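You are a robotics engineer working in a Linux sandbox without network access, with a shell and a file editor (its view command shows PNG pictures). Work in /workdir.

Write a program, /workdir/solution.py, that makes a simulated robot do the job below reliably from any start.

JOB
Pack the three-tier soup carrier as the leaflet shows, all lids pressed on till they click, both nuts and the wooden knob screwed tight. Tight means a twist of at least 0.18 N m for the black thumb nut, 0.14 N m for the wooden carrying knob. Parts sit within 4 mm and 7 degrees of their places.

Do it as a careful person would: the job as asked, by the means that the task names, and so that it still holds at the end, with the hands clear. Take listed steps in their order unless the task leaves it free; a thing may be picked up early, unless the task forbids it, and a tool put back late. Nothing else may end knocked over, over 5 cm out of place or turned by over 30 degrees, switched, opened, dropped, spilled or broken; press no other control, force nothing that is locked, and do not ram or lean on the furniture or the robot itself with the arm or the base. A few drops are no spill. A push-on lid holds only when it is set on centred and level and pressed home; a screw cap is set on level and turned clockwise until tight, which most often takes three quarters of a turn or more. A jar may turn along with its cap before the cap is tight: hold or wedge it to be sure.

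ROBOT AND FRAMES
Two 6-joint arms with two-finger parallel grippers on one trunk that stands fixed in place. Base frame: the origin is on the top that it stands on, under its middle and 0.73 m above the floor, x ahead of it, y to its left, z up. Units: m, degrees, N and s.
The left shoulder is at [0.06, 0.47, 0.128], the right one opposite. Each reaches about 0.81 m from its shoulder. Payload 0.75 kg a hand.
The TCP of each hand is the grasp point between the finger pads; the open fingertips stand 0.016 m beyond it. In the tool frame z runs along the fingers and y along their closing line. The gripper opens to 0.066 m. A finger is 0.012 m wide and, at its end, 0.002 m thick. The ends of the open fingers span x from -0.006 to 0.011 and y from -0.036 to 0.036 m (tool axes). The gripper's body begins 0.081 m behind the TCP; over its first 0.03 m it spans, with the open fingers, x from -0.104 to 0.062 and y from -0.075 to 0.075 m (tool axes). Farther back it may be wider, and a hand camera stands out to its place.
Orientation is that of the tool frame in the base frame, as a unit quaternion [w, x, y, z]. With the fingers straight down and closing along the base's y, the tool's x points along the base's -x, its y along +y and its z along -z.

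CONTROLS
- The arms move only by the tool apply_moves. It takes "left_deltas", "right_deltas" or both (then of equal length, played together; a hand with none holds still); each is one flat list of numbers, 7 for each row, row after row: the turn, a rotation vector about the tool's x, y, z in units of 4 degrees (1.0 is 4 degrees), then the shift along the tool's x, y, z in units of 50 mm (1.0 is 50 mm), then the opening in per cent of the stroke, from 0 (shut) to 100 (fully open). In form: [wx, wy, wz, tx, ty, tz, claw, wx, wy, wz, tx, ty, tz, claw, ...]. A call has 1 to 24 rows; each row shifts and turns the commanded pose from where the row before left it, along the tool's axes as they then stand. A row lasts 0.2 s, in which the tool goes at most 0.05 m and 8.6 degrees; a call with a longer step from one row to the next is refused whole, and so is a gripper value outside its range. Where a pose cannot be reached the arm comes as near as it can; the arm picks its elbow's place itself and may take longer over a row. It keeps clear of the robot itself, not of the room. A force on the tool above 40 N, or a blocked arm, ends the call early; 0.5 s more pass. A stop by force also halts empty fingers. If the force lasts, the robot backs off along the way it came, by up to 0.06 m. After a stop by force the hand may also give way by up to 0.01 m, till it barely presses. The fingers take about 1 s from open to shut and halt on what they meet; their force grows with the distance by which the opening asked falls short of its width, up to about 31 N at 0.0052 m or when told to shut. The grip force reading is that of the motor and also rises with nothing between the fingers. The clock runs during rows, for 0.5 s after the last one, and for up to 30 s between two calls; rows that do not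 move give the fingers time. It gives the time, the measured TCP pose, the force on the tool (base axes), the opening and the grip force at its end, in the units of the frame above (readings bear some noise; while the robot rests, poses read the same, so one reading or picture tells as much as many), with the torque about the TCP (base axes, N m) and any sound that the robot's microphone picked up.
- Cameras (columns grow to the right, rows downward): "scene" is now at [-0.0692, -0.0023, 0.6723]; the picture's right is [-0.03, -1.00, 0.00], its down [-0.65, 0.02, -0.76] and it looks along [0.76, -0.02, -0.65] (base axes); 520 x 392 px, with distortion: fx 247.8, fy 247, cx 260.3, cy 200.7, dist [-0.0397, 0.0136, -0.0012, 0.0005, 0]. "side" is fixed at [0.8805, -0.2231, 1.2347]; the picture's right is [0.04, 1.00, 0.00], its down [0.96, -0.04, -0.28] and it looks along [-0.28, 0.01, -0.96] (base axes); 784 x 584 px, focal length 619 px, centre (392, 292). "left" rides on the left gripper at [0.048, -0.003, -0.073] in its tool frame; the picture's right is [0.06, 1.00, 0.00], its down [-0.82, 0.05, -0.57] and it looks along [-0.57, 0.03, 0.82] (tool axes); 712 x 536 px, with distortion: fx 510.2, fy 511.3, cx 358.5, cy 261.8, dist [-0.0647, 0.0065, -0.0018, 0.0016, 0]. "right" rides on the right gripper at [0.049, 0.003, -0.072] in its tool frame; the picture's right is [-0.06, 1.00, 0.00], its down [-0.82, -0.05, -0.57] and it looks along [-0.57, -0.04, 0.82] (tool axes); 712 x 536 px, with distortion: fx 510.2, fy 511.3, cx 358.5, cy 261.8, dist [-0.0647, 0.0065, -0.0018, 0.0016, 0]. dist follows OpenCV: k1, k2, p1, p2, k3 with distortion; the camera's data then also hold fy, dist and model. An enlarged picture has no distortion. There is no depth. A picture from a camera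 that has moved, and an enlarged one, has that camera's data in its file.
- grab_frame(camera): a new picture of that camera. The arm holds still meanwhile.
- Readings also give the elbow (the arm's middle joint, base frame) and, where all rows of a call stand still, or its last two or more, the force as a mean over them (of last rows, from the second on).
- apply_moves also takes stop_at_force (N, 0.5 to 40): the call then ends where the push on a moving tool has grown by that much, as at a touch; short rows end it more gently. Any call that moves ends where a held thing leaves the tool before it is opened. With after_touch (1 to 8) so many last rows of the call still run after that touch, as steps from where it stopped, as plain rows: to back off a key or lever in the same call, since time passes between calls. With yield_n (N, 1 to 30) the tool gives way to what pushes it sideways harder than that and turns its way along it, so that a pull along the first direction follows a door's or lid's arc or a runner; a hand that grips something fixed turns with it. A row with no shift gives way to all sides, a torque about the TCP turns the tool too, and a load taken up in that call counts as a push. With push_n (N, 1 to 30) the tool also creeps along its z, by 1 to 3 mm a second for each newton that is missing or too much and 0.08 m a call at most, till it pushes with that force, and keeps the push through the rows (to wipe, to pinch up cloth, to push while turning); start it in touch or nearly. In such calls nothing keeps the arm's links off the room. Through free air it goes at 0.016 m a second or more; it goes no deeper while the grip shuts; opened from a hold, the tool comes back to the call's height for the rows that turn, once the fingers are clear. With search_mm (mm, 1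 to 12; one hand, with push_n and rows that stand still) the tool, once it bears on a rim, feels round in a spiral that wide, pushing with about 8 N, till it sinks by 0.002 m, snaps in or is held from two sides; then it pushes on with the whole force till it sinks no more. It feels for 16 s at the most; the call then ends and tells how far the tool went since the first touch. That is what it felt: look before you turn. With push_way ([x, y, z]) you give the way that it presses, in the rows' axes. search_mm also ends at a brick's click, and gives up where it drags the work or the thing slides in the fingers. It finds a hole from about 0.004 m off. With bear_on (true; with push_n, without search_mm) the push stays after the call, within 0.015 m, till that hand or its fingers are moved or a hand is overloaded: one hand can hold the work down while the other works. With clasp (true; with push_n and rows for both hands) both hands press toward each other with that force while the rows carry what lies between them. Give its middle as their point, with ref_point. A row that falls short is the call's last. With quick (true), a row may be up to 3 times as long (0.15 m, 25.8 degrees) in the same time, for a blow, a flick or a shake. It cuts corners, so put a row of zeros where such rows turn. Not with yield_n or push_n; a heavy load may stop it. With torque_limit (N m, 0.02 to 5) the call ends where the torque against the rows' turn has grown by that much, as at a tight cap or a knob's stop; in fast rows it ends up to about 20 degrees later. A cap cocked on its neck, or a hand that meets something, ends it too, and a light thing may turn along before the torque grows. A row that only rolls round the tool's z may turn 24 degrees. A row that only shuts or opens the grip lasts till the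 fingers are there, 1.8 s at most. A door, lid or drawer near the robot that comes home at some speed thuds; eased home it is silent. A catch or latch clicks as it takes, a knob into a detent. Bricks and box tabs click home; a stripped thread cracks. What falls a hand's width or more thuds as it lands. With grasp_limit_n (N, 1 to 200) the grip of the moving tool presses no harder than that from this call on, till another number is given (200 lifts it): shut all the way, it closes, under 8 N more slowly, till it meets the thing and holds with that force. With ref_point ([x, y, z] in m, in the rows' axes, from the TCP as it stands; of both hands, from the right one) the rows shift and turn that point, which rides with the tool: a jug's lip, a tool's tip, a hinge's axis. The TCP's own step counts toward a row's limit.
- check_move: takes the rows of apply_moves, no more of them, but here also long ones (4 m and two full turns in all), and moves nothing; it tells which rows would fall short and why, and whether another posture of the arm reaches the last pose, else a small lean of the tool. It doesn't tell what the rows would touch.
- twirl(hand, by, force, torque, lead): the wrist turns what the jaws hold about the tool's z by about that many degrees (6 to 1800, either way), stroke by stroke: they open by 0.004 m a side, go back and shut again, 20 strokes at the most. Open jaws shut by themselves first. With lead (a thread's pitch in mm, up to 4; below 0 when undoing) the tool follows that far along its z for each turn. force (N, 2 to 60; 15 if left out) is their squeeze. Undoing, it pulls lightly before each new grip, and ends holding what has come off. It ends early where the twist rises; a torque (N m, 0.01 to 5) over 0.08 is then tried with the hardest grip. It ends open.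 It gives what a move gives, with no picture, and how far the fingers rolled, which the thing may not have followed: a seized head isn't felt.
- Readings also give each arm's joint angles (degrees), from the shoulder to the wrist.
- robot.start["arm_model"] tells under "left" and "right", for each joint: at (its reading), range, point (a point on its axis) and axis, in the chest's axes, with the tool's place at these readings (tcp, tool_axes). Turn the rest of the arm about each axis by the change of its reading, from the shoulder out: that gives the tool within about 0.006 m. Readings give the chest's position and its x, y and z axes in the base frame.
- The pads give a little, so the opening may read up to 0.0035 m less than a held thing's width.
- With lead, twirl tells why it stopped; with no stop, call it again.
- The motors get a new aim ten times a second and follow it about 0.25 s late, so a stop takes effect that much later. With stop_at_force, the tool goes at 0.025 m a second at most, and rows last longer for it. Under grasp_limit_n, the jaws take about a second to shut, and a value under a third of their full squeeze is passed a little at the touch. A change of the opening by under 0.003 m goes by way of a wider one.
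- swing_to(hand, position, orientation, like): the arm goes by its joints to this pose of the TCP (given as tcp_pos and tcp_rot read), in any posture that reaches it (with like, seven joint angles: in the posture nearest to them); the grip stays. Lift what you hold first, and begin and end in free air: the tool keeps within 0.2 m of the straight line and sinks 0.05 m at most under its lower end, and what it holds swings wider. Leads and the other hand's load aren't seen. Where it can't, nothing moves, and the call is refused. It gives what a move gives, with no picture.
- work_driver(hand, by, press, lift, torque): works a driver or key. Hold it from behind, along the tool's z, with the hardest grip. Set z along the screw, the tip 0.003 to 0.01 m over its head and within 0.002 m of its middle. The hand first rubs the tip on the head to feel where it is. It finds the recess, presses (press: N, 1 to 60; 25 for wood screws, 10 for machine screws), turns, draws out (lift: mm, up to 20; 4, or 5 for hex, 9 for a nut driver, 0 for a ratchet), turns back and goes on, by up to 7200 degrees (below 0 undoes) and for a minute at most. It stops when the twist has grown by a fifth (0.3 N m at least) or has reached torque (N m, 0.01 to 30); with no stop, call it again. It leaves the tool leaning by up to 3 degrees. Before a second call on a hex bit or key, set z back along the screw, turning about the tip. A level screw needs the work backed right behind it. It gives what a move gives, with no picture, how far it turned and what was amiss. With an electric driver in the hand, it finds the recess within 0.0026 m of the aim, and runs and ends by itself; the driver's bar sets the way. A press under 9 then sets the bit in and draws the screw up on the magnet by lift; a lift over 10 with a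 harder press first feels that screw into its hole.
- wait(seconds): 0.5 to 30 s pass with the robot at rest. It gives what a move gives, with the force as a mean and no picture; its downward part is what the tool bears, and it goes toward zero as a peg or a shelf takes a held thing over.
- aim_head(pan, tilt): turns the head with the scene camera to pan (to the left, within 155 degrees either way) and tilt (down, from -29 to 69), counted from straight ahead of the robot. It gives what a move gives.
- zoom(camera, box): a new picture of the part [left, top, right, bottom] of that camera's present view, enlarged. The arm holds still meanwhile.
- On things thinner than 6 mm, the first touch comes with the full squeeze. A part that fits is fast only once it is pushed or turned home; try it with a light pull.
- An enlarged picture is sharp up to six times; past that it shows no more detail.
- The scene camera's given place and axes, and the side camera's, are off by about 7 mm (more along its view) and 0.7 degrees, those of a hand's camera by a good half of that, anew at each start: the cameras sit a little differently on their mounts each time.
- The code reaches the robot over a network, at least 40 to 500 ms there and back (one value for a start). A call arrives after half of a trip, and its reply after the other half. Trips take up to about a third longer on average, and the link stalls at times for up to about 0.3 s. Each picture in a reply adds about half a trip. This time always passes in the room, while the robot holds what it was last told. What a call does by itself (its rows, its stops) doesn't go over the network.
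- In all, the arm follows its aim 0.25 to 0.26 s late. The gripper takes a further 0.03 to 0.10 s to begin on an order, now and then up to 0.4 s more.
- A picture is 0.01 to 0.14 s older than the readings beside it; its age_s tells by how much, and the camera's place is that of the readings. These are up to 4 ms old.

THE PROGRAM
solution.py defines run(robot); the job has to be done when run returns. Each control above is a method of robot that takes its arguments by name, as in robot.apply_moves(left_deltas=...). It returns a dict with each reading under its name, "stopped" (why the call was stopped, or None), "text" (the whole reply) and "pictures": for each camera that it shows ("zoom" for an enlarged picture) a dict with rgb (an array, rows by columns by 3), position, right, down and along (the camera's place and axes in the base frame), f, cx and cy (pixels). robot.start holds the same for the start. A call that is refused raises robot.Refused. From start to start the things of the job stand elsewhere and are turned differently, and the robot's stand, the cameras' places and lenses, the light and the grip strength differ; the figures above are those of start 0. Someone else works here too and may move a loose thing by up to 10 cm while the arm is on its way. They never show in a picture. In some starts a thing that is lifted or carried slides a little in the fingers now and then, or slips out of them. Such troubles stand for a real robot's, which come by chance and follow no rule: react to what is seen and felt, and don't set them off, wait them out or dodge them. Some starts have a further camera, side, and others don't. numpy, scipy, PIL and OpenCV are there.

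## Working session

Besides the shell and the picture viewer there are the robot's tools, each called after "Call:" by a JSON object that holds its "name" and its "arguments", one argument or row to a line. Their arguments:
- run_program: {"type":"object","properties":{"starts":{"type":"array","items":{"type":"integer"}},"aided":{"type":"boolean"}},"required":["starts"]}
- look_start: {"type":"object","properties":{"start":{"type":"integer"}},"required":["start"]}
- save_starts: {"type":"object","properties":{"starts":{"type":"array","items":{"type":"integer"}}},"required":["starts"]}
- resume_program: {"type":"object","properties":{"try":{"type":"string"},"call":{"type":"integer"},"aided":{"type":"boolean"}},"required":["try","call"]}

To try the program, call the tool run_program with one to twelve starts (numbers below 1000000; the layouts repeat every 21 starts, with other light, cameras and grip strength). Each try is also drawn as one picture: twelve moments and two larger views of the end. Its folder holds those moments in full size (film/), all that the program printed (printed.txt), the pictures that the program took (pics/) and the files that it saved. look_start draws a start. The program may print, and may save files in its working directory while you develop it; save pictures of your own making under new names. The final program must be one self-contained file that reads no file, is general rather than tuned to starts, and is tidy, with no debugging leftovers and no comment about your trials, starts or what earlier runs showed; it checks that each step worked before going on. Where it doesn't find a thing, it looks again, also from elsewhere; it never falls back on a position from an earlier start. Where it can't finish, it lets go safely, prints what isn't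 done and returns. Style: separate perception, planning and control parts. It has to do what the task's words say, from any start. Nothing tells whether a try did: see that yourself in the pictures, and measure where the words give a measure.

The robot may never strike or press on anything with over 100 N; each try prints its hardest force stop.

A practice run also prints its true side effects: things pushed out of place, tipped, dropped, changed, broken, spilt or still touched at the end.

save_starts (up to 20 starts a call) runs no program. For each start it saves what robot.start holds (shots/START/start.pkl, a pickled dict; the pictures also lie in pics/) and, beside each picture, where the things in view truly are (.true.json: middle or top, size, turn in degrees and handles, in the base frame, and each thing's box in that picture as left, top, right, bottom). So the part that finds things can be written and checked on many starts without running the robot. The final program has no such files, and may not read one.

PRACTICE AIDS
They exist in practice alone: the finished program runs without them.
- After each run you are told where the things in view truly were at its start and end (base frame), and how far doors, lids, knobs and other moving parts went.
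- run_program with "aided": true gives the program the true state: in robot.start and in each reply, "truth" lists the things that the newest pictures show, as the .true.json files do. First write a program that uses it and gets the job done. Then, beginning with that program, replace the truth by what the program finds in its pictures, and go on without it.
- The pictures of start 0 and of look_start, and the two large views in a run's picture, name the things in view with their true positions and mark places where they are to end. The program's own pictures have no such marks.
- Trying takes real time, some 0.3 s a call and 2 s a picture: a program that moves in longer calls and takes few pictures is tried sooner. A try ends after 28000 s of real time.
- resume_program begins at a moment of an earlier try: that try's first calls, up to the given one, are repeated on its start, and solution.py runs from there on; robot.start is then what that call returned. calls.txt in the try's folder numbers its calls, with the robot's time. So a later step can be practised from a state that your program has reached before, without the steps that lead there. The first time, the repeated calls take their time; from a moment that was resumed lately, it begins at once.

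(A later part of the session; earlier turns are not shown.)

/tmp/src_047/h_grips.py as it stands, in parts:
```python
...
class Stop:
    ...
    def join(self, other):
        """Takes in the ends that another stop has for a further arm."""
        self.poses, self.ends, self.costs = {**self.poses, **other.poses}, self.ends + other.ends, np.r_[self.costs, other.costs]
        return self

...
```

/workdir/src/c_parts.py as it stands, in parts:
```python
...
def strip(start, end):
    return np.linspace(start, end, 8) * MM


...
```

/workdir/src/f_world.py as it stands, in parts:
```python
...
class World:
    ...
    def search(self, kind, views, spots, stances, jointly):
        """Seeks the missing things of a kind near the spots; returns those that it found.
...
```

View /tmp/m.png

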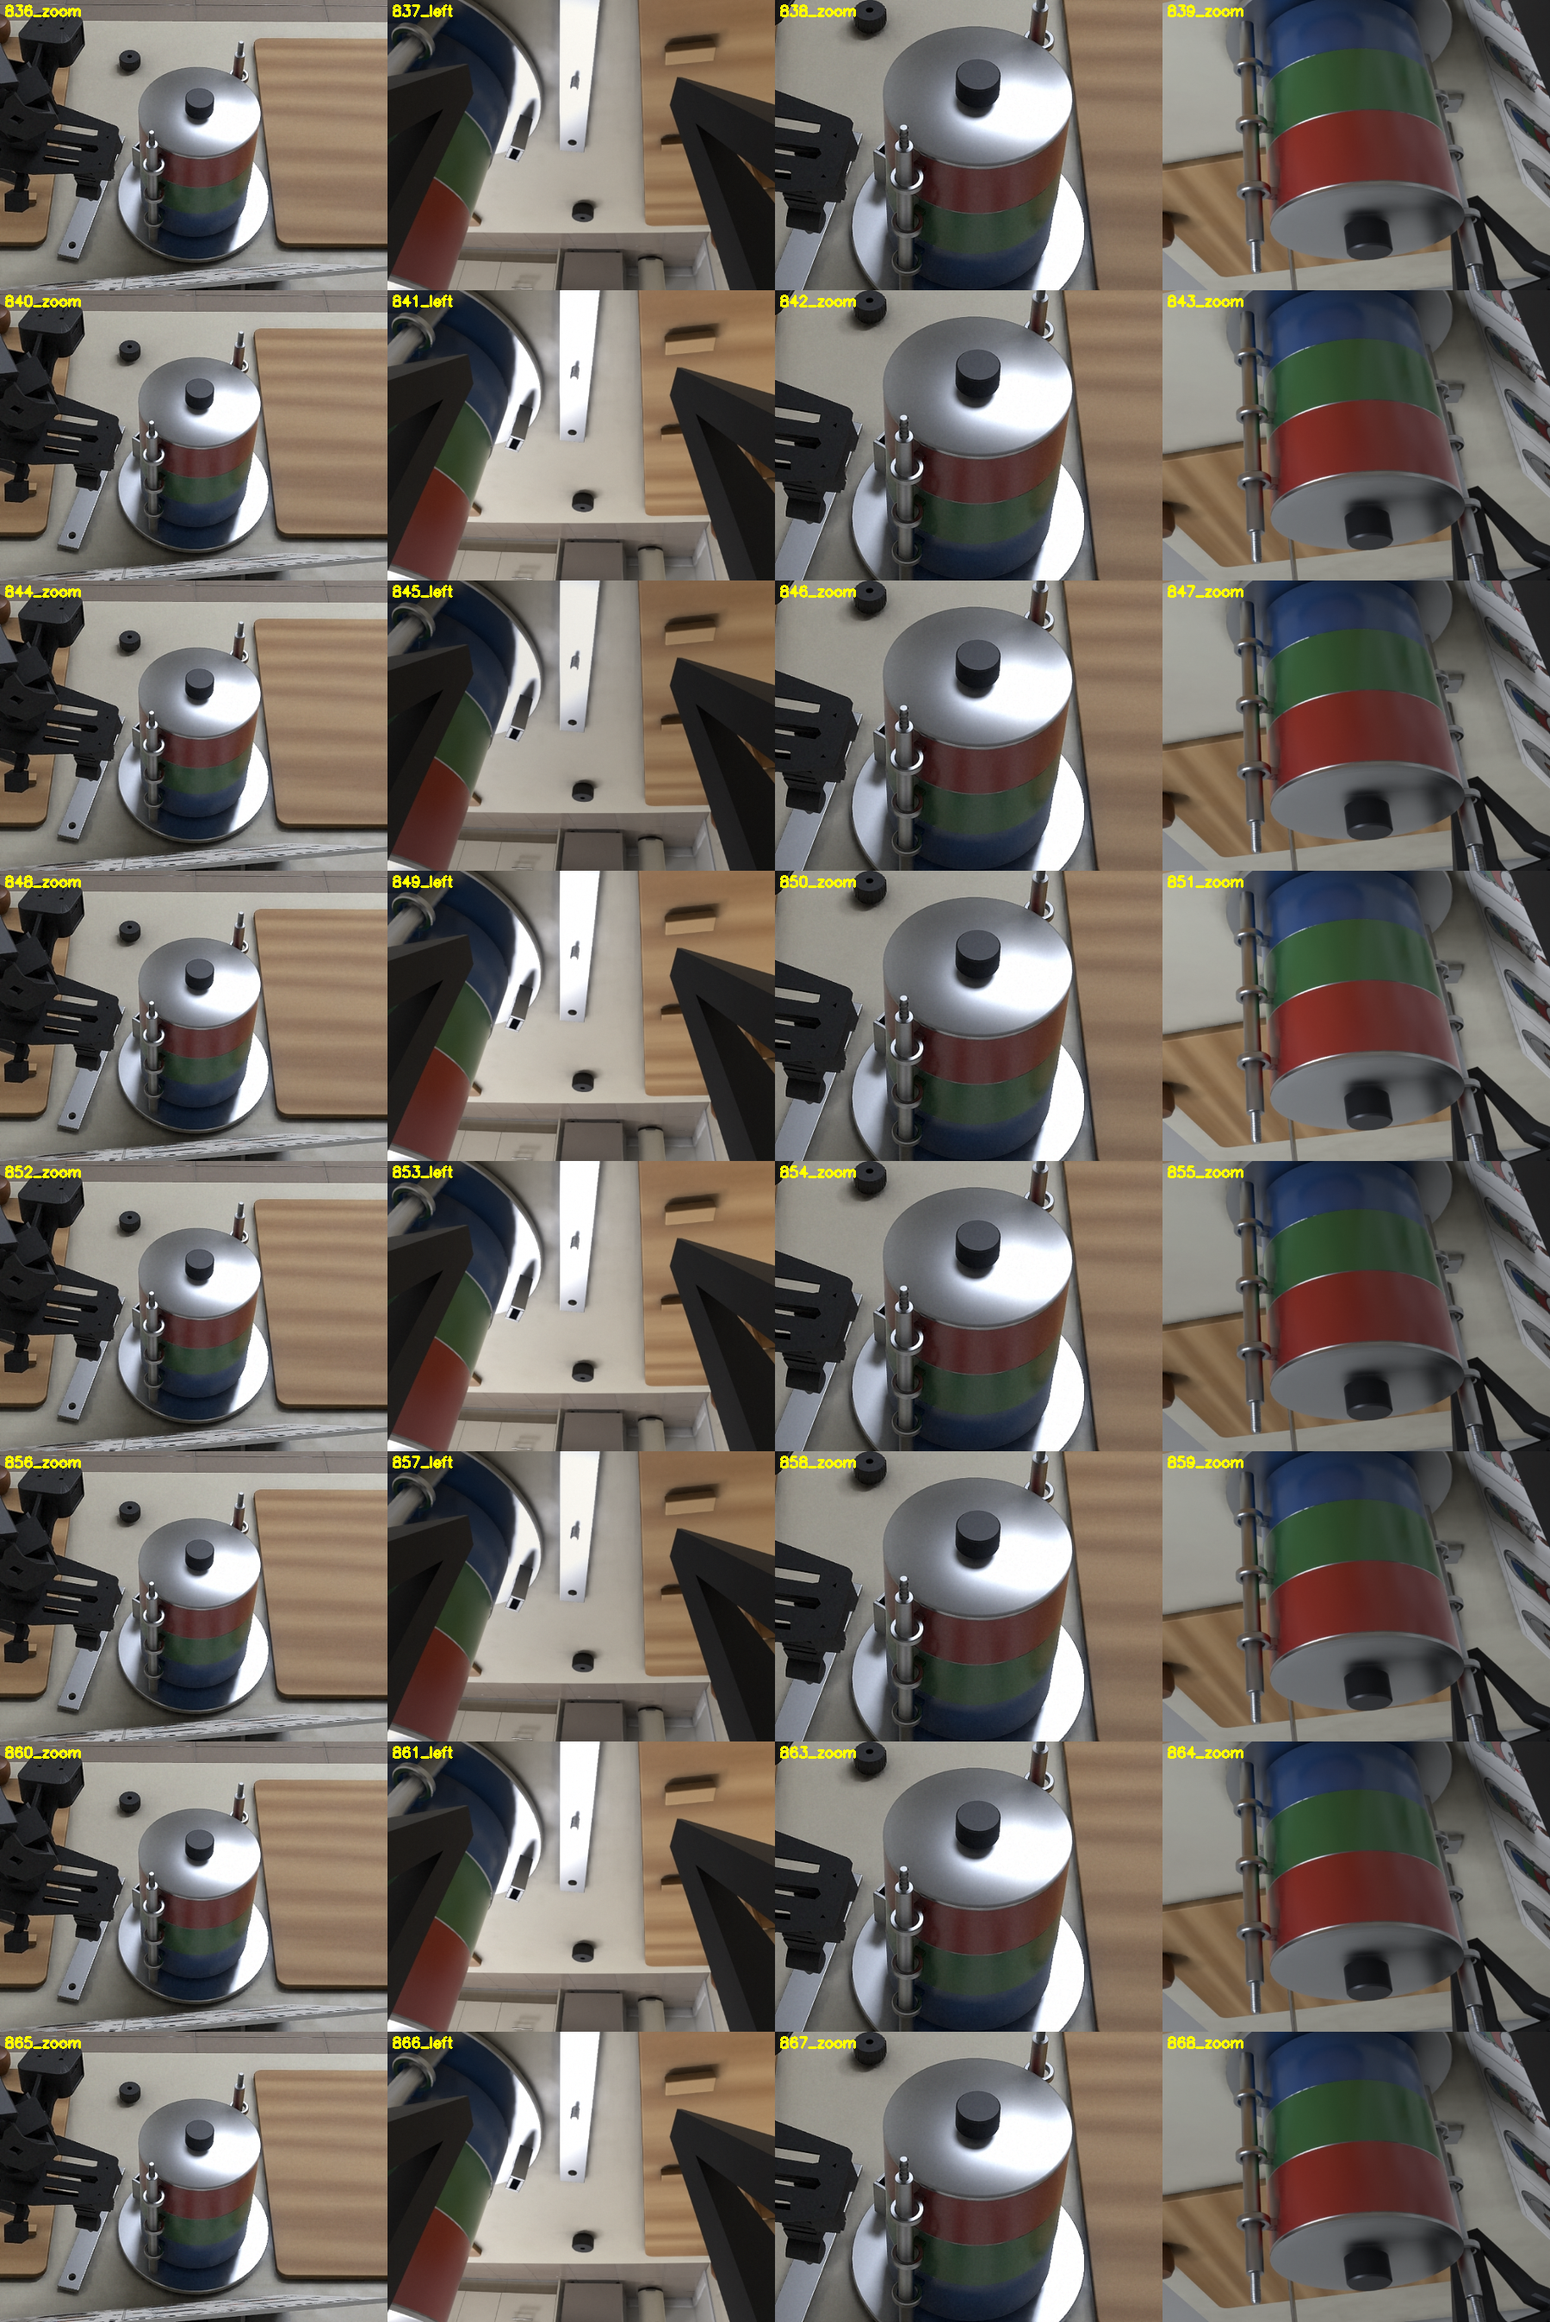

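```bash
cd /workdir; nproc; for d in runs/0[34]*; do s=${d##*start}; if [ $((s%21)) = 5 ] && [ -d $d/ck ]; then echo $d $(ls $d/ck | wc -l); fi; done; grep -n "YOKE\|NUT =\|KNOB =" src/c_parts.py; grep -n -A6 "^YOKE\|^NUT\|^KNOB" src/c_parts.py | head -30; grep -n "FINGER_CORNERS\|^PAD\|^TIP" src/*.py | head; python - <<'E'
import glob,re,numpy as np
G={'nut':[],'knob':[]}
for f in sorted(glob.glob('runs/03[5-9]*/log.txt')+glob.glob('runs/04[01]*/log.txt')):
    cur=None
    for l in open(f):
        if ' MOVE ' in l:
            m=re.search(r'MOVE (\w+).*pitch (-?\d+)',l);cur=dict(k=m[1],p=int(m[2]),g=[],s=[],f=f[5:-8]) if m[1] in G and 'SEAT' in l else None
        elif cur:
            if ' gate ' in l: m=re.search(r'gate (\w+) \[(.*)\]',l);cur['g'].append((m[1][0],m[2].split()[:3]));cur['s']=[]
            elif ' sink ' in l: m=re.search(r'sink (\S+) \[(.*?)\]',l);cur['s'].append((m[1],m[2].split()[2]))
            elif ' letgo ' in l: cur['l']=l.split('letgo')[1].strip();cur['ss']=list(cur['s'])
            elif ' SEAT ' in l or 'UNABLE' in l: cur['e']=l.split('[')[1].split()[:3] if 'SEAT' in l else l.split('UNABLE')[1][:30];G[cur['k']].append(cur);cur=None
for k in G:
    print(k,len(G[k]))
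    z=np.array([float(c['g'][-1][1][2]) for c in G[k] if c['g']]);print(np.sort(z))
    z=np.array([float(c['l'].split(']')[0].split()[2]) for c in G[k] if 'l' in c]);print(np.sort(z))
    for c in G[k]:
        if c['g'] and (len(c['g'])>1 or float(c['g'][-1][1][2])>-2.2 or len(c.get('ss',[]))>1 or isinstance(c['e'],str)): print(c['f'],c['p'],[a+' '+' '.join(b) for a,b in c['g']],c.get('ss'),c.get('l'),c['e'])
E
```

```text
2
runs/034_start26 3
runs/037_start47 21
83:YOKE = Kind("yoke", 1, [
101:KNOB = Kind("knob", 1, [
106:NUT = Kind("nut", 2, [Lathe([(3.3, 0), (13.1, 0), (14.5, 2.8), (14.5, 13.7), (12.9, 16.1), (3.3, 16.1)])],
108:PART_KINDS = (FRAME, BLUE_TIN, GREEN_TIN, RED_TIN, STEEL_LID, YOKE, SPOON, POT_LID, POT, ROLL, KNOB, PHIAL, NUT)
115:           YOKE: [Kind("stud", 1, YOKE.shape.solids[1:2], {})]}
83:YOKE = Kind("yoke", 1, [
84-    box((-88, 88), (-12, 12), (0, 4.2)), tube(0, 2.7, 4.2, 17),
85-    *(tube(0, 4, 4.1, 4.21, (x, 0)) for x in (ROD_X, -ROD_X))],
86-    {"steel": [strip((-62, y, 4.2), (62, y, 4.2)) for y in (-6, 6)]}, np.pi, mass=0.08, match=0.48)
87-SPOON = Kind("spoon", 1, [
88-    box((-5.9, 5.9), (-1.5, 1.5), (0, 103.3)),
89-    Hull([(r * x * 16, y, 125 + r * z * 22.3) for x, z, _ in ring(1000, 0, 24)
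--
101:KNOB = Kind("knob", 1, [
102-    Lathe([(3.3, 0), (13, 0), (17.8, 12), (18.8, 23.6), (16, 31), (9, 33.8), (0, 33.8), (0, 13), (3.3, 13)])],
103-    {"brown": [ring(18.2, 16), ring(17.4, 27.5), ring(8, 33.8)]}, foot=13)
104-PHIAL = Kind("phial", 2, [Lathe([(0, 0), (9, 0), (9, 26.7), (9.6, 26.7), (9.6, 37), (9, 37.7), (0, 37.7)])],
105-             {"yellow": [ring(9, 10), ring(9, 20)], "black": [ring(9.6, 32), ring(5, 37.7)]}, foot=9, match=0.35)
106:NUT = Kind("nut", 2, [Lathe([(3.3, 0), (13.1, 0), (14.5, 2.8), (14.5, 13.7), (12.9, 16.1), (3.3, 16.1)])],
107-           {"black": [ring(14.4, 8), ring(10, 16.1)]}, foot=13.1)
108-PART_KINDS = (FRAME, BLUE_TIN, GREEN_TIN, RED_TIN, STEEL_LID, YOKE, SPOON, POT_LID, POT, ROLL, KNOB, PHIAL, NUT)
109-SMALL_KINDS = (POT_LID, POT, ROLL, KNOB, PHIAL, NUT)
110-# The heights at which something that falls onto the topmost part of the carrier comes to rest.
111-SHELVES = {FRAME: [8], BLUE_TIN: [4, 24.4, 46], GREEN_TIN: [4, 22.5, 46], RED_TIN: [47], STEEL_LID: [7, 25]}
112-# What a hand's camera may see of a thing from so near by that the rest is out of view.
src/b_kinematics.py:23:TIP, PAD = np.array([[4, 0, 15.5], [2, 0, 8]]) * MM
src/g_paths.py:11:FINGER_CORNERS = np.vstack([solid.corners for solid in FINGERS[1].solids])
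src/g_paths.py:54:        corners = FINGER_CORNERS + [0, opening / 2, 0]
src/h_grips.py:16:TIP_HEIGHT = 3.5 * MM
src/h_grips.py:31:        tips = (FINGER_CORNERS[:4] - PAD) @ axes[2]
src/h_grips.py:43:        tips = ((FINGER_CORNERS[:4] - PAD) @ axes.T * ways).max(0)
src/h_grips.py:333:    room, tips = Room(world, arm, roll), apply(arm.pose, FINGER_CORNERS)[:, 2].min()
nut 103
[-5.6 -5.5 -5.5 -5.4 -5.4 -5.3 -5.3 -5.3 -5.3 -5.3 -5.3 -5.2 -5.2 -5.1
 -5.1 -5.  -5.  -5.  -5.  -5.  -4.8 -4.6 -4.6 -4.5 -4.4 -4.3 -4.3 -4.3
 -4.3 -4.2 -4.1 -4.1 -4.1 -4.1 -4.  -4.  -3.9 -3.9 -3.9 -3.9 -3.8 -3.8
 -3.7 -3.6 -3.6 -3.5 -3.5 -3.5 -3.5 -3.4 -3.4 -3.4 -3.3 -3.3 -3.3 -3.3
 -3.2 -3.2 -3.2 -3.2 -3.1 -3.  -3.  -2.9 -2.9 -2.8 -2.8 -2.8 -2.7 -2.6
 -2.5 -2.5 -2.3 -2.3 -2.2 -2.2 -2.1 -2.1 -2.  -1.8 -1.7 -1.3  1.7]
[0.5 0.8 0.8 0.8 0.8 0.8 0.9 0.9 0.9 0.9 0.9 0.9 0.9 1.  1.  1.  1.  1.
 1.  1.  1.  1.  1.1 1.1 1.1 1.1 1.1 1.1 1.1 1.1 1.1 1.2 1.2 1.2 1.2 1.2
 1.2 1.2 1.2 1.2 1.2 1.2 1.2 1.2 1.2 1.3 1.3 1.3 1.3 1.3 1.3 1.3 1.3 1.3
 1.3 1.3 1.3 1.3 1.3 1.3 1.4 1.4 1.4 1.4 1.4 1.5 1.5 1.5 1.5 1.6 1.6 1.6
 1.6 1.8 1.9 2.2 2.5 2.6 3.5 3.9 4.4 5.5]
035_start24 74 ['T 0.4 0.7 -3.3'] [('3.7', '-1.1'), ('2.5', '-0.1')] [0.8 0.8 1.9] tilt 0 ['0.5', '0.6', '6.7']
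035_start24 20 ['F -2.2 3.7 -1.8', 'F -0.7 2.0 0.1', 'F -2.4 3.0 -1.2', 'F 1.0 0.8 -0.0', 'F 0.7 2.6 -1.3', 'F -1.3 1.0 -1.2', 'F -0.5 2.4 -1.5', 'F -3.1 2.9 -1.9', 'F 3.1 -0.4 1.7'] None None  the nut does not go in ['f', 
036_start23 10 ['T -0.7 -0.2 -3.5'] [('3.5', '-1.9'), ('1.6', '-0.1')] [0.1 -0.5 1.0] tilt 1 ['0.2', '-0.2', '6.6']
036_start23 50 ['T 0.1 -0.7 -3.3'] [('3.7', '-2.2'), ('1.5', '-0.0')] [0.5 -0.3 1.0] tilt 0 ['0.5', '-0.2', '6.6']
036_start27 38 ['T 1.2 -1.1 -5.0'] [('2.0', '-0.1'), ('1.9', '0.1')] [1.8 -1.0 1.5] tilt 1 ['1.5', '-1.3', '6.9']
036_start27 45 ['T -0.0 -0.3 -2.9'] [('4.1', '-2.4'), ('1.7', '-0.2')] [-0.1 -0.3 1.0] tilt 0 ['0.0', '0.0', '6.4']
036_start28 74 ['T 1.0 0.4 -2.2'] [('4.8', '-3.0'), ('1.9', '-0.1')] [0.3 0.1 1.3] tilt 2 ['0.1', '0.2', '6.6']
036_start28 57 ['T 0.2 -0.3 -3.4'] [('3.6', '-0.3'), ('3.3', '-0.3')] [0.5 -0.3 2.5] tilt 1 ['0.0', '-0.4', '6.8']
036_start29 10 ['T -0.1 -0.3 -3.2'] [('3.8', '-1.5'), ('2.3', '-1.0')] [-0.0 -0.6 0.8] tilt 1 ['0.1', '-0.6', '6.6']
036_start29 57 ['T 1.2 -0.0 -5.4'] [('1.6', '-0.0'), ('1.6', '0.0')] [1.2 -0.2 1.2] tilt 1 ['1.0', '-0.3', '6.6']
036_start30 20 ['T 0.5 -0.4 -5.2'] [('1.8', '-0.2'), ('1.6', '-0.0')] [0.5 -0.3 1.1] tilt 0 ['0.7', '-0.5', '6.7']
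036_start30 45 ['T 0.7 -0.6 -2.3'] [('4.7', '-1.8'), ('3.0', '-0.3')] [0.4 -0.8 2.2] tilt 0 ['0.2', '-0.5', '6.5']
036_start31 45 ['T 0.2 0.0 -3.9'] [('3.1', '-0.6'), ('2.5', '-0.8')] [0.4 -0.6 1.1] tilt 0 ['0.3', '-0.6', '6.7']
036_start31 60 ['T -0.0 0.2 -3.8'] [('3.2', '-1.6'), ('1.7', '0.0')] [0.0 -0.1 1.2] tilt 0 ['0.0', '-0.1', '6.7']
036_start32 38 ['T 0.6 -0.7 -2.8'] [('4.2', '-2.9'), ('1.4', '-0.0')] [0.2 -0.7 0.9] tilt 0 ['0.2', '-0.5', '6.5']
036_start32 50 ['T 0.9 0.2 -3.0'] [('4.0', '-2.6'), ('1.5', '-0.0')] [0.9 -0.5 1.0] tilt 0 ['0.7', '-0.3', '6.5']
036_start41 50 ['T 0.1 -0.4 -5.0'] [('2.0', '-0.0'), ('2.0', '0.0')] [0.3 -0.5 1.5] tilt 0 ['0.3', '-0.6', '6.8']
036_start41 45 ['T -0.2 -0.7 -3.5'] [('3.5', '-1.9'), ('1.6', '0.0')] [0.1 -0.7 1.1] tilt 0 ['0.2', '-0.5', '6.6']
036_start42 30 ['F 0.4 -0.6 1.2', 'T 0.3 -0.5 -1.7'] [('5.3', '-3.2'), ('2.1', '-0.1')] [0.1 0.4 1.5] tilt 0 ['0.1', '0.0', '6.6']
036_start42 57 ['T 0.4 0.0 -2.6'] [('4.4', '-0.3'), ('4.1', '-0.1')] [0.4 -0.3 3.5] tilt 1 ['0.2', '-0.1', '6.7']
036_start54 38 ['T 0.5 -0.0 -4.0'] [('3.0', '-1.5'), ('1.5', '-0.0')] [0.8 -0.0 1.0] tilt 0 ['0.3', '0.4', '6.5']
036_start54 60 ['F 0.7 -1.1 6.5', 'T -0.2 0.0 -2.0'] [('5.0', '-2.2'), ('2.8', '-1.1')] [0.5 -0.3 1.2] tilt 0 ['0.2', '-0.0', '6.7']
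037_start36 38 ['T 0.4 0.5 -5.3'] [('1.7', '-0.1'), ('1.5', '0.0')] [0.4 0.3 1.1] tilt 0 ['0.3', '0.4', '6.6']
037_start36 54 ['T 0.5 -0.1 -5.3'] [('1.7', '-0.3'), ('1.5', '0.0')] [0.6 -0.3 1.0] tilt 0 ['0.4', '0.1', '6.7']
037_start37 20 ['T -0.2 -0.2 -5.4'] [('1.6', '-0.2'), ('1.4', '0.0')] [-0.4 -0.2 0.9] tilt 1 ['-0.3', '-0.4', '6.6']
037_start37 45 ['T 0.8 0.4 -4.0'] [('3.0', '-1.2'), ('1.8', '-0.1')] [1.2 0.6 1.2] tilt 0 ['0.8', '0.3', '6.6']
037_start39 50 ['T 0.8 -0.3 -3.1'] [('3.9', '-2.6'), ('1.3', '0.0')] [-0.4 -0.5 0.8] tilt 0 ['-0.0', '-0.2', '6.5']
037_start39 54 ['T 0.4 -0.0 -4.5'] [('2.5', '-1.1'), ('1.4', '0.0')] [0.5 0.2 1.0] tilt 1 ['0.5', '0.1', '6.6']
037_start40 30 ['T 0.1 0.3 -4.2'] [('2.8', '-1.3'), ('1.6', '0.0')] [0.2 0.3 1.1] tilt 1 ['0.1', '0.4', '6.6']
037_start40 45 ['T -0.1 -0.4 -5.0'] [('2.0', '-0.1'), ('1.8', '0.0')] [0.1 -0.5 1.3] tilt 0 ['0.1', '-0.3', '6.7']
037_start44 10 ['T 0.4 0.2 -5.6'] [('1.4', '-0.1'), ('1.3', '0.0')] [0.4 0.3 0.8] tilt 1 ['0.3', '0.2', '6.4']
037_start44 50 ['T 0.6 -0.0 -4.3'] [('2.7', '-0.4'), ('2.4', '-0.9')] [0.6 -0.3 1.0] tilt 0 ['0.6', '-0.2', '6.6']
037_start45 45 ['T -0.0 -0.0 -3.7'] [('3.3', '-1.9'), ('1.4', '0.0')] [-0.1 -0.2 0.9] tilt 0 ['0.0', '0.0', '6.4']
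037_start45 74 ['T 0.4 -0.2 -2.9'] [('4.1', '-2.2'), ('1.9', '0.0')] [0.4 0.0 1.4] tilt 1 ['0.2', '-0.0', '6.5']
037_start47 30 ['T -0.1 -0.4 -2.7'] [('4.3', '-2.8'), ('1.5', '0.0')] [0.0 -0.2 1.0] tilt 0 ['0.2', '-0.0', '6.5']
037_start47 45 ['T 0.2 -0.3 -5.3'] [('1.7', '0.1'), ('1.8', '0.0')] [0.4 -0.2 1.3] tilt 1 ['0.4', '-0.3', '6.7']
037_start48 38 ['T 0.1 -0.3 -3.9'] [('3.1', '-1.2'), ('1.9', '-0.1')] [0.3 -0.3 1.3] tilt 0 ['0.4', '-0.3', '6.7']
037_start48 45 ['T 0.4 0.3 -3.9'] [('3.1', '-1.4'), ('1.7', '-0.0')] [0.2 0.2 1.2] tilt 0 ['0.2', '0.3', '6.6']
037_start55 57 ['T 0.3 -0.5 -1.8'] [('5.2', '-0.1'), ('5.1', '-0.2')] [0.6 -0.6 4.4] tilt 0 ['0.1', '0.4', '6.3']
037_start55 60 ['T 0.4 0.4 -3.6'] [('3.4', '-2.3'), ('1.1', '-0.0')] [-0.1 0.5 0.5] tilt 1 ['0.0', '0.3', '6.4']
038_start43 20 ['T 0.3 -0.9 -3.4'] [('3.6', '-2.1'), ('1.5', '-0.2')] [0.3 -0.2 0.8] tilt 1 ['0.1', '-0.0', '6.5']
038_start43 57 ['T 0.2 0.1 -4.1'] [('2.9', '-0.5'), ('2.4', '-0.3')] [0.6 0.2 1.6] tilt 1 ['0.4', '-0.2', '6.7']
038_start61 10 ['F 0.1 -0.3 -4.5', 'F -1.0 1.3 6.1', 'F 0.5 -0.1 1.9', 'T 0.0 0.3 -4.8'] [('2.2', '-0.1'), ('2.2', '-0.1')] [0.1 0.3 1.6] tilt 0 ['0.3', '-0.1', '6.7']
039_start46 54 ['T 0.1 -0.6 -5.1'] [('1.9', '-0.2'), ('1.6', '-0.0')] [0.1 -0.0 1.1] tilt 0 ['0.2', '-0.2', '6.9']
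039_start46 20 ['T 0.7 -0.7 -2.5'] [('4.5', '-3.2'), ('1.3', '0.0')] [0.1 -0.3 0.9] tilt 1 ['0.2', '0.1', '6.5']
039_start50 30 ['T 0.0 -0.3 -4.4'] [('2.6', '-0.9'), ('1.8', '0.0')] [-0.1 0.1 1.3] tilt 1 ['0.2', '-0.3', '6.7']
039_start50 54 ['T 0.5 -0.5 -3.3'] [('3.7', '-1.9'), ('1.8', '0.0')] [0.5 -0.2 1.3] tilt 0 ['0.5', '-0.4', '6.7']
039_start53 38 ['F 0.8 -1.7 3.7', 'T 0.6 -0.3 -3.2'] [('3.8', '-0.8'), ('3.0', '-1.2')] [1.0 -0.0 1.3] tilt 0 ['0.4', '0.1', '6.6']
039_start53 50 ['F 0.0 -1.0 2.7', 'F 1.3 -1.7 4.6', 'T 0.7 -0.6 -2.3'] [('4.7', '-2.6'), ('2.1', '0.0')] [0.5 -1.1 1.6] tilt 0 ['0.7', '-1.0', '7.0']
039_start58 20 ['T -0.2 -0.0 -5.5'] [('1.5', '-0.1'), ('1.4', '0.0')] [-0.1 -0.1 0.9] tilt 1 ['0.1', '-0.0', '6.5']
039_start58 45 ['T 0.2 0.1 -3.5'] [('3.5', '-1.9'), ('1.6', '0.0')] [0.4 0.1 1.1] tilt 0 ['0.4', '0.1', '6.7']
039_start64 30 ['T 0.4 -0.4 -2.5'] [('4.5', '-2.6'), ('1.8', '-0.1')] [0.3 0.0 1.2] tilt 0 ['-0.1', '0.4', '6.5']
039_start64 60 ['T 0.5 -0.2 -4.1'] [('2.9', '-1.0'), ('1.9', '-0.1')] [0.5 -0.4 1.3] tilt 0 ['0.2', '-0.1', '6.8']
039_start69 38 ['T 0.3 -0.0 -5.3'] [('1.7', '0.1'), ('1.9', '-0.0')] [0.3 -0.3 1.4] tilt 0 ['0.3', '-0.2', '6.8']
039_start69 45 ['T -0.2 -0.7 -5.1'] [('1.9', '-0.0'), ('1.9', '0.0')] [-0.2 -0.2 1.4] tilt 0 ['0.1', '-0.3', '6.6']
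039_start73 45 ['T -0.0 -0.3 -5.3'] [('1.7', '-0.3'), ('1.4', '0.0')] [0.4 -0.6 0.9] tilt 1 ['0.2', '-0.4', '6.7']
039_start80 20 ['T -0.0 0.1 -4.6'] [('2.4', '-0.7'), ('1.7', '0.0')] [0.3 -0.1 1.2] tilt 1 ['0.4', '0.0', '6.7']
039_start80 20 ['T 0.6 -0.8 -2.8'] [('4.2', '-2.4'), ('1.8', '0.0')] [0.4 -0.9 1.3] tilt 1 ['0.3', '-0.4', '6.8']
039_start82 10 ['T 0.2 -0.2 -2.1'] [('4.9', '-3.6'), ('1.3', '-0.0')] [-0.0 -0.2 0.8] tilt 1 ['-0.1', '-0.3', '6.5']
039_start82 10 ['T 0.2 -0.2 -5.2'] [('1.8', '0.0'), ('1.8', '0.0')] [0.3 0.0 1.3] tilt 1 ['0.3', '0.0', '6.8']
039_start98 -20 ['T 0.5 0.1 -3.8'] [('3.2', '-1.5'), ('1.8', '-0.1')] [0.6 -0.1 1.2] tilt 1 ['1.5', '0.1', '6.1']
039_start98 10 ['T 0.3 0.1 -5.0'] [('2.0', '0.1'), ('2.0', '-0.1')] [-0.0 0.1 1.4] tilt 1 ['0.2', '-0.2', '6.8']
041_start101 20 ['T 0.1 -0.1 -4.3'] [('2.7', '-0.6'), ('2.1', '-0.1')] [0.3 -0.1 1.5] tilt 1 ['0.4', '-0.1', '6.7']
041_start101 20 ['T 0.5 -0.8 -3.5'] [('3.5', '-1.5'), ('2.0', '-0.1')] [0.3 -0.6 1.4] tilt 1 ['0.4', '-0.4', '6.7']
041_start103 10 ['T 0.1 -0.6 -4.3'] [('2.7', '-1.0'), ('1.7', '0.0')] [-0.1 -0.3 1.2] tilt 1 ['0.1', '-0.2', '6.6']
041_start103 30 ['T 1.0 0.6 -5.5'] [('1.5', '-0.0'), ('1.4', '-0.0')] [1.0 0.4 0.9] tilt 0 ['0.6', '0.1', '6.7']
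041_start119 -20 ['T 0.5 0.1 -2.8'] [('4.2', '-1.9'), ('2.3', '-0.0')] [0.0 -0.1 1.8] tilt 1 ['0.0', '-0.1', '6.8']
041_start119 30 ['T 0.5 -0.1 -5.0'] [('2.0', '-0.2'), ('1.8', '0.0')] [0.7 -0.2 1.3] tilt 0 ['0.5', '-0.1', '6.8']
041_start70 67 ['T 0.4 0.1 -3.4'] [('3.6', '-1.9'), ('1.8', '0.0')] [-0.1 -0.1 1.3] tilt 0 ['0.0', '-0.0', '6.6']
041_start70 54 ['T 0.1 -0.1 -3.0'] [('4.0', '-0.2'), ('3.8', '-2.1')] [1.1 -0.6 1.2] tilt 0 ['1.0', '-1.0', '6.7']
041_start71 30 ['F 0.8 -0.2 1.6', 'F 0.6 -0.2 1.9', 'F 0.5 -0.2 3.5', 'T 0.1 0.2 -4.3'] [('2.7', '-0.7'), ('2.0', '0.0')] [0.2 0.2 1.6] tilt 0 ['0.0', '0.1', '6.6']
041_start71 54 ['F -0.1 -1.0 2.7', 'F 0.1 -1.5 4.4', 'T 0.3 -0.3 -2.2'] [('4.8', '-0.2'), ('4.6', '-0.2')] [0.8 -0.4 3.9] tilt 1 ['0.2', '0.3', '6.9']
041_start72 20 ['T 0.2 -0.4 -3.9'] [('3.1', '-1.5'), ('1.6', '-0.0')] [-0.2 -0.3 1.1] tilt 1 ['0.0', '0.0', '6.5']
041_start72 57 ['T 0.6 -0.1 -1.3'] [('5.7', '0.0'), ('5.8', '0.2')] [0.7 -0.7 5.5] tilt 0 ['0.1', '-0.0', '6.6']
041_start74 38 ['T 0.8 -0.4 -3.2'] [('3.8', '-1.0'), ('2.8', '-1.1')] [1.2 -0.4 1.2] tilt 0 ['0.9', '0.0', '6.6']
041_start75 38 ['F 0.6 -1.3 2.2', 'T 0.6 -0.3 -4.6'] [('2.4', '-0.6'), ('1.9', '-0.1')] [-0.2 -0.2 1.3] tilt 1 ['0.5', '-0.5', '6.6']
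041_start75 74 ['T 0.1 -0.2 -3.2'] [('3.8', '-0.1'), ('3.7', '-0.6')] [0.2 -0.4 2.6] tilt 0 ['0.3', '-0.0', '6.7']
041_start86 10 ['T 0.2 -0.5 -3.3'] [('3.7', '-0.8'), ('2.8', '-1.2')] [-0.4 -0.6 1.2] tilt 1 ['-0.0', '-0.7', '6.6']
041_start86 50 ['T 0.3 -0.4 -5.3'] [('1.7', '-0.2'), ('1.6', '0.0')] [0.3 -0.5 1.1] tilt 0 ['0.5', '-0.8', '7.2']
041_start90 20 ['T 0.5 -0.3 -4.1'] [('2.9', '-1.2'), ('1.7', '0.0')] [0.5 -0.3 1.2] tilt 1 ['0.3', '-0.5', '6.8']
041_start90 45 ['T -0.1 -0.4 -3.6'] [('3.4', '-1.7'), ('1.8', '0.0')] [0.0 -0.0 1.3] tilt 0 ['-0.0', '-0.3', '6.8']
041_start94 45 ['T 0.4 -0.1 -4.1'] [('2.9', '-1.1'), ('1.8', '0.0')] [0.6 -0.5 1.3] tilt 0 ['0.5', '-0.4', '6.8']
041_start94 60 ['T 0.9 -0.1 -2.1'] [('4.9', '-3.2'), ('1.7', '0.0')] [-0.1 -0.4 1.2] tilt 0 ['0.3', '-0.3', '6.7']
knob 31
[-6.3 -6.1 -5.3 -5.1 -4.8 -4.8 -4.8 -4.4 -3.9 -3.9 -3.8 -3.8 -3.5 -3.4
 -3.3 -3.3 -3.1 -3.1 -3.  -3.  -2.9 -2.8 -2.7 -2.6 -2.3 -2.1 -1.5 -1.4
 -1.2 -1.1]
[0.5 0.6 0.8 0.8 0.9 0.9 1.  1.  1.1 1.1 1.1 1.2 1.2 1.3 1.3 1.3 1.3 1.4
 1.4 1.5 1.5 1.5 1.6 1.6 1.7 1.7 1.8 2.1 2.4 2.7]
036_start28 45 ['T 0.2 -0.0 -2.8'] [('5.2', '-3.4'), ('1.8', '-0.0')] [0.1 -0.3 1.3] tilt 0 ['0.0', '-0.0', '6.5']
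036_start29 30 ['F 1.1 -0.3 2.2', 'T 0.3 -0.3 -3.3'] [('4.7', '-2.4'), ('2.3', '0.0')] [0.2 0.1 1.8] tilt 1 ['0.1', '0.1', '6.8']
036_start30 38 ['T 0.6 -0.7 -1.4'] [('6.6', '-0.4'), ('6.2', '-3.1')] [1.4 -2.1 2.7] tilt 1 ['0.3', '-0.3', '6.3']
036_start31 38 ['T 0.3 0.2 -4.8'] [('3.2', '-2.1'), ('1.1', '0.0')] [0.2 0.2 0.6] tilt 1 ['-0.1', '-0.1', '6.6']
036_start32 57 ['T 0.3 -0.5 -3.4'] [('4.6', '-3.2'), ('1.4', '0.0')] [-0.4 0.0 1.0] tilt 1 ['-0.2', '-0.1', '6.6']
036_start41 38 ['T 0.1 0.2 -6.1'] [('1.9', '0.1'), ('1.9', '-0.0')] [-0.2 0.1 1.4] tilt 0 ['0.0', '-0.1', '6.7']
036_start42 57 ['T -0.5 0.2 -4.8'] [('3.2', '-1.3'), ('1.9', '-0.0')] [-0.6 0.1 1.4] tilt 1 ['0.4', '0.1', '6.0']
036_start54 45 ['T -0.2 0.2 -6.3'] [('1.7', '-0.0'), ('1.6', '0.0')] [0.2 0.4 1.1] tilt 0 ['-0.1', '-0.1', '6.7']
037_start36 38 ['F 1.3 -2.4 2.8', 'F 0.7 -1.5 2.8', 'T 0.2 0.0 -3.3'] [('4.7', '-2.8'), ('1.9', '-0.1')] [-0.1 -0.5 1.3] tilt 1 ['0.1', '-0.1', '6.7']
037_start37 30 ['T 0.0 -0.7 -2.6'] [('5.4', '-3.5'), ('1.9', '-0.1')] [-0.1 -0.5 1.3] tilt 0 ['-0.3', '-0.3', '6.5']
037_start39 30 ['T 0.3 -0.3 -3.0'] [('5.0', '-3.1'), ('1.9', '-0.3')] [0.6 -0.6 1.1] tilt 0 ['-0.0', '0.1', '6.5']
037_start44 30 ['T 0.2 -0.1 -5.1'] [('2.9', '-0.9'), ('1.9', '0.0')] [0.3 -0.3 1.5] tilt 1 ['-0.1', '-0.2', '6.6']
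037_start45 38 ['T 0.3 -0.5 -2.3'] [('5.7', '-4.4'), ('1.3', '0.0')] [-0.5 -0.1 0.8] tilt 1 ['-0.4', '-0.2', '6.6']
037_start47 30 ['T 0.3 -0.4 -3.8'] [('4.2', '-2.6'), ('1.6', '0.0')] [-0.4 -0.1 1.1] tilt 1 ['-0.0', '-0.2', '6.5']
037_start55 45 ['T 0.3 0.4 -3.9'] [('4.1', '-2.0'), ('2.1', '0.0')] [-0.6 0.3 1.6] tilt 1 ['-0.0', '0.1', '7.0']
039_start46 38 ['T 0.3 -0.5 -1.2'] [('6.8', '-5.0'), ('1.8', '-0.1')] [-0.2 0.2 1.2] tilt 1 ['-0.1', '-0.1', '6.8']
039_start50 45 ['T 0.5 0.2 -2.9'] [('5.1', '-3.3'), ('1.7', '0.0')] [0.2 -0.0 1.2] tilt 1 ['0.0', '-0.1', '6.6']
039_start69 30 ['T 0.4 -0.4 -3.5'] [('4.5', '-2.3'), ('2.2', '-0.1')] [0.5 -1.1 1.7] tilt 1 ['0.2', '-0.2', '6.3']
039_start80 20 ['T 1.0 -1.1 -1.5'] [('6.5', '-4.5'), ('2.1', '-0.0')] [0.9 -1.3 1.6] tilt 1 ['0.1', '0.0', '6.2']
039_start82 50 ['T 0.5 -0.2 -2.7'] [('5.3', '-3.9'), ('1.3', '0.0')] [-0.0 -0.2 0.9] tilt 0 ['-0.1', '-0.2', '6.5']
041_start101 20 ['T 1.2 0.2 -3.8'] [('4.2', '-2.8'), ('1.4', '-0.3')] [1.3 0.6 0.5] tilt 2 ['1.3', '0.7', '5.8']
041_start103 65 ['T 0.3 0.1 -3.1'] [('4.9', '-3.4'), ('1.6', '-0.1')] [-0.3 -0.4 0.9] tilt 0 ['-0.2', '-0.2', '6.5']
041_start119 20 ['T 0.2 -0.1 -4.8'] [('3.2', '-1.8'), ('1.4', '-0.1')] [-0.5 0.3 0.8] tilt 1 ['-0.3', '0.1', '6.4']
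041_start70 45 ['T 0.5 -0.4 -1.1'] [('6.9', '-0.0'), ('6.9', '-4.0')] [0.6 -1.0 2.4] tilt 0 ['-0.1', '0.1', '6.6']
041_start71 45 ['F 1.2 -0.1 1.3', 'F 0.6 -0.6 1.6', 'T 0.3 -0.5 -2.1'] [('5.9', '-2.0'), ('3.9', '-1.9')] [0.1 -0.8 1.5] tilt 1 ['-0.1', '-0.3', '6.5']
041_start72 38 ['T 0.1 -0.3 -5.3'] [('2.7', '-1.0'), ('1.8', '0.0')] [0.3 -0.3 1.3] tilt 0 ['0.1', '-0.3', '6.5']
041_start75 50 ['T 0.5 0.0 -3.1'] [('4.9', '-0.4'), ('4.6', '-1.9')] [0.5 -0.8 2.1] tilt 0 ['-0.1', '-0.2', '6.5']
041_start86 30 ['F 0.8 -0.3 2.5', 'T -0.3 0.2 -4.4'] [('3.6', '-1.5'), ('2.0', '0.0')] [-0.6 0.4 1.5] tilt 1 ['-0.2', '-0.1', '6.6']
041_start90 20 ['T 0.4 0.0 -3.0'] [('5.0', '-1.5'), ('3.4', '-1.9')] [-0.1 0.5 1.0] tilt 2 ['0.0', '0.2', '6.5']
041_start94 38 ['T 0.4 0.5 -3.9'] [('4.1', '-1.9'), ('2.2', '0.0')] [0.6 0.3 1.7] tilt 1 ['0.2', '-0.1', '6.7']
```

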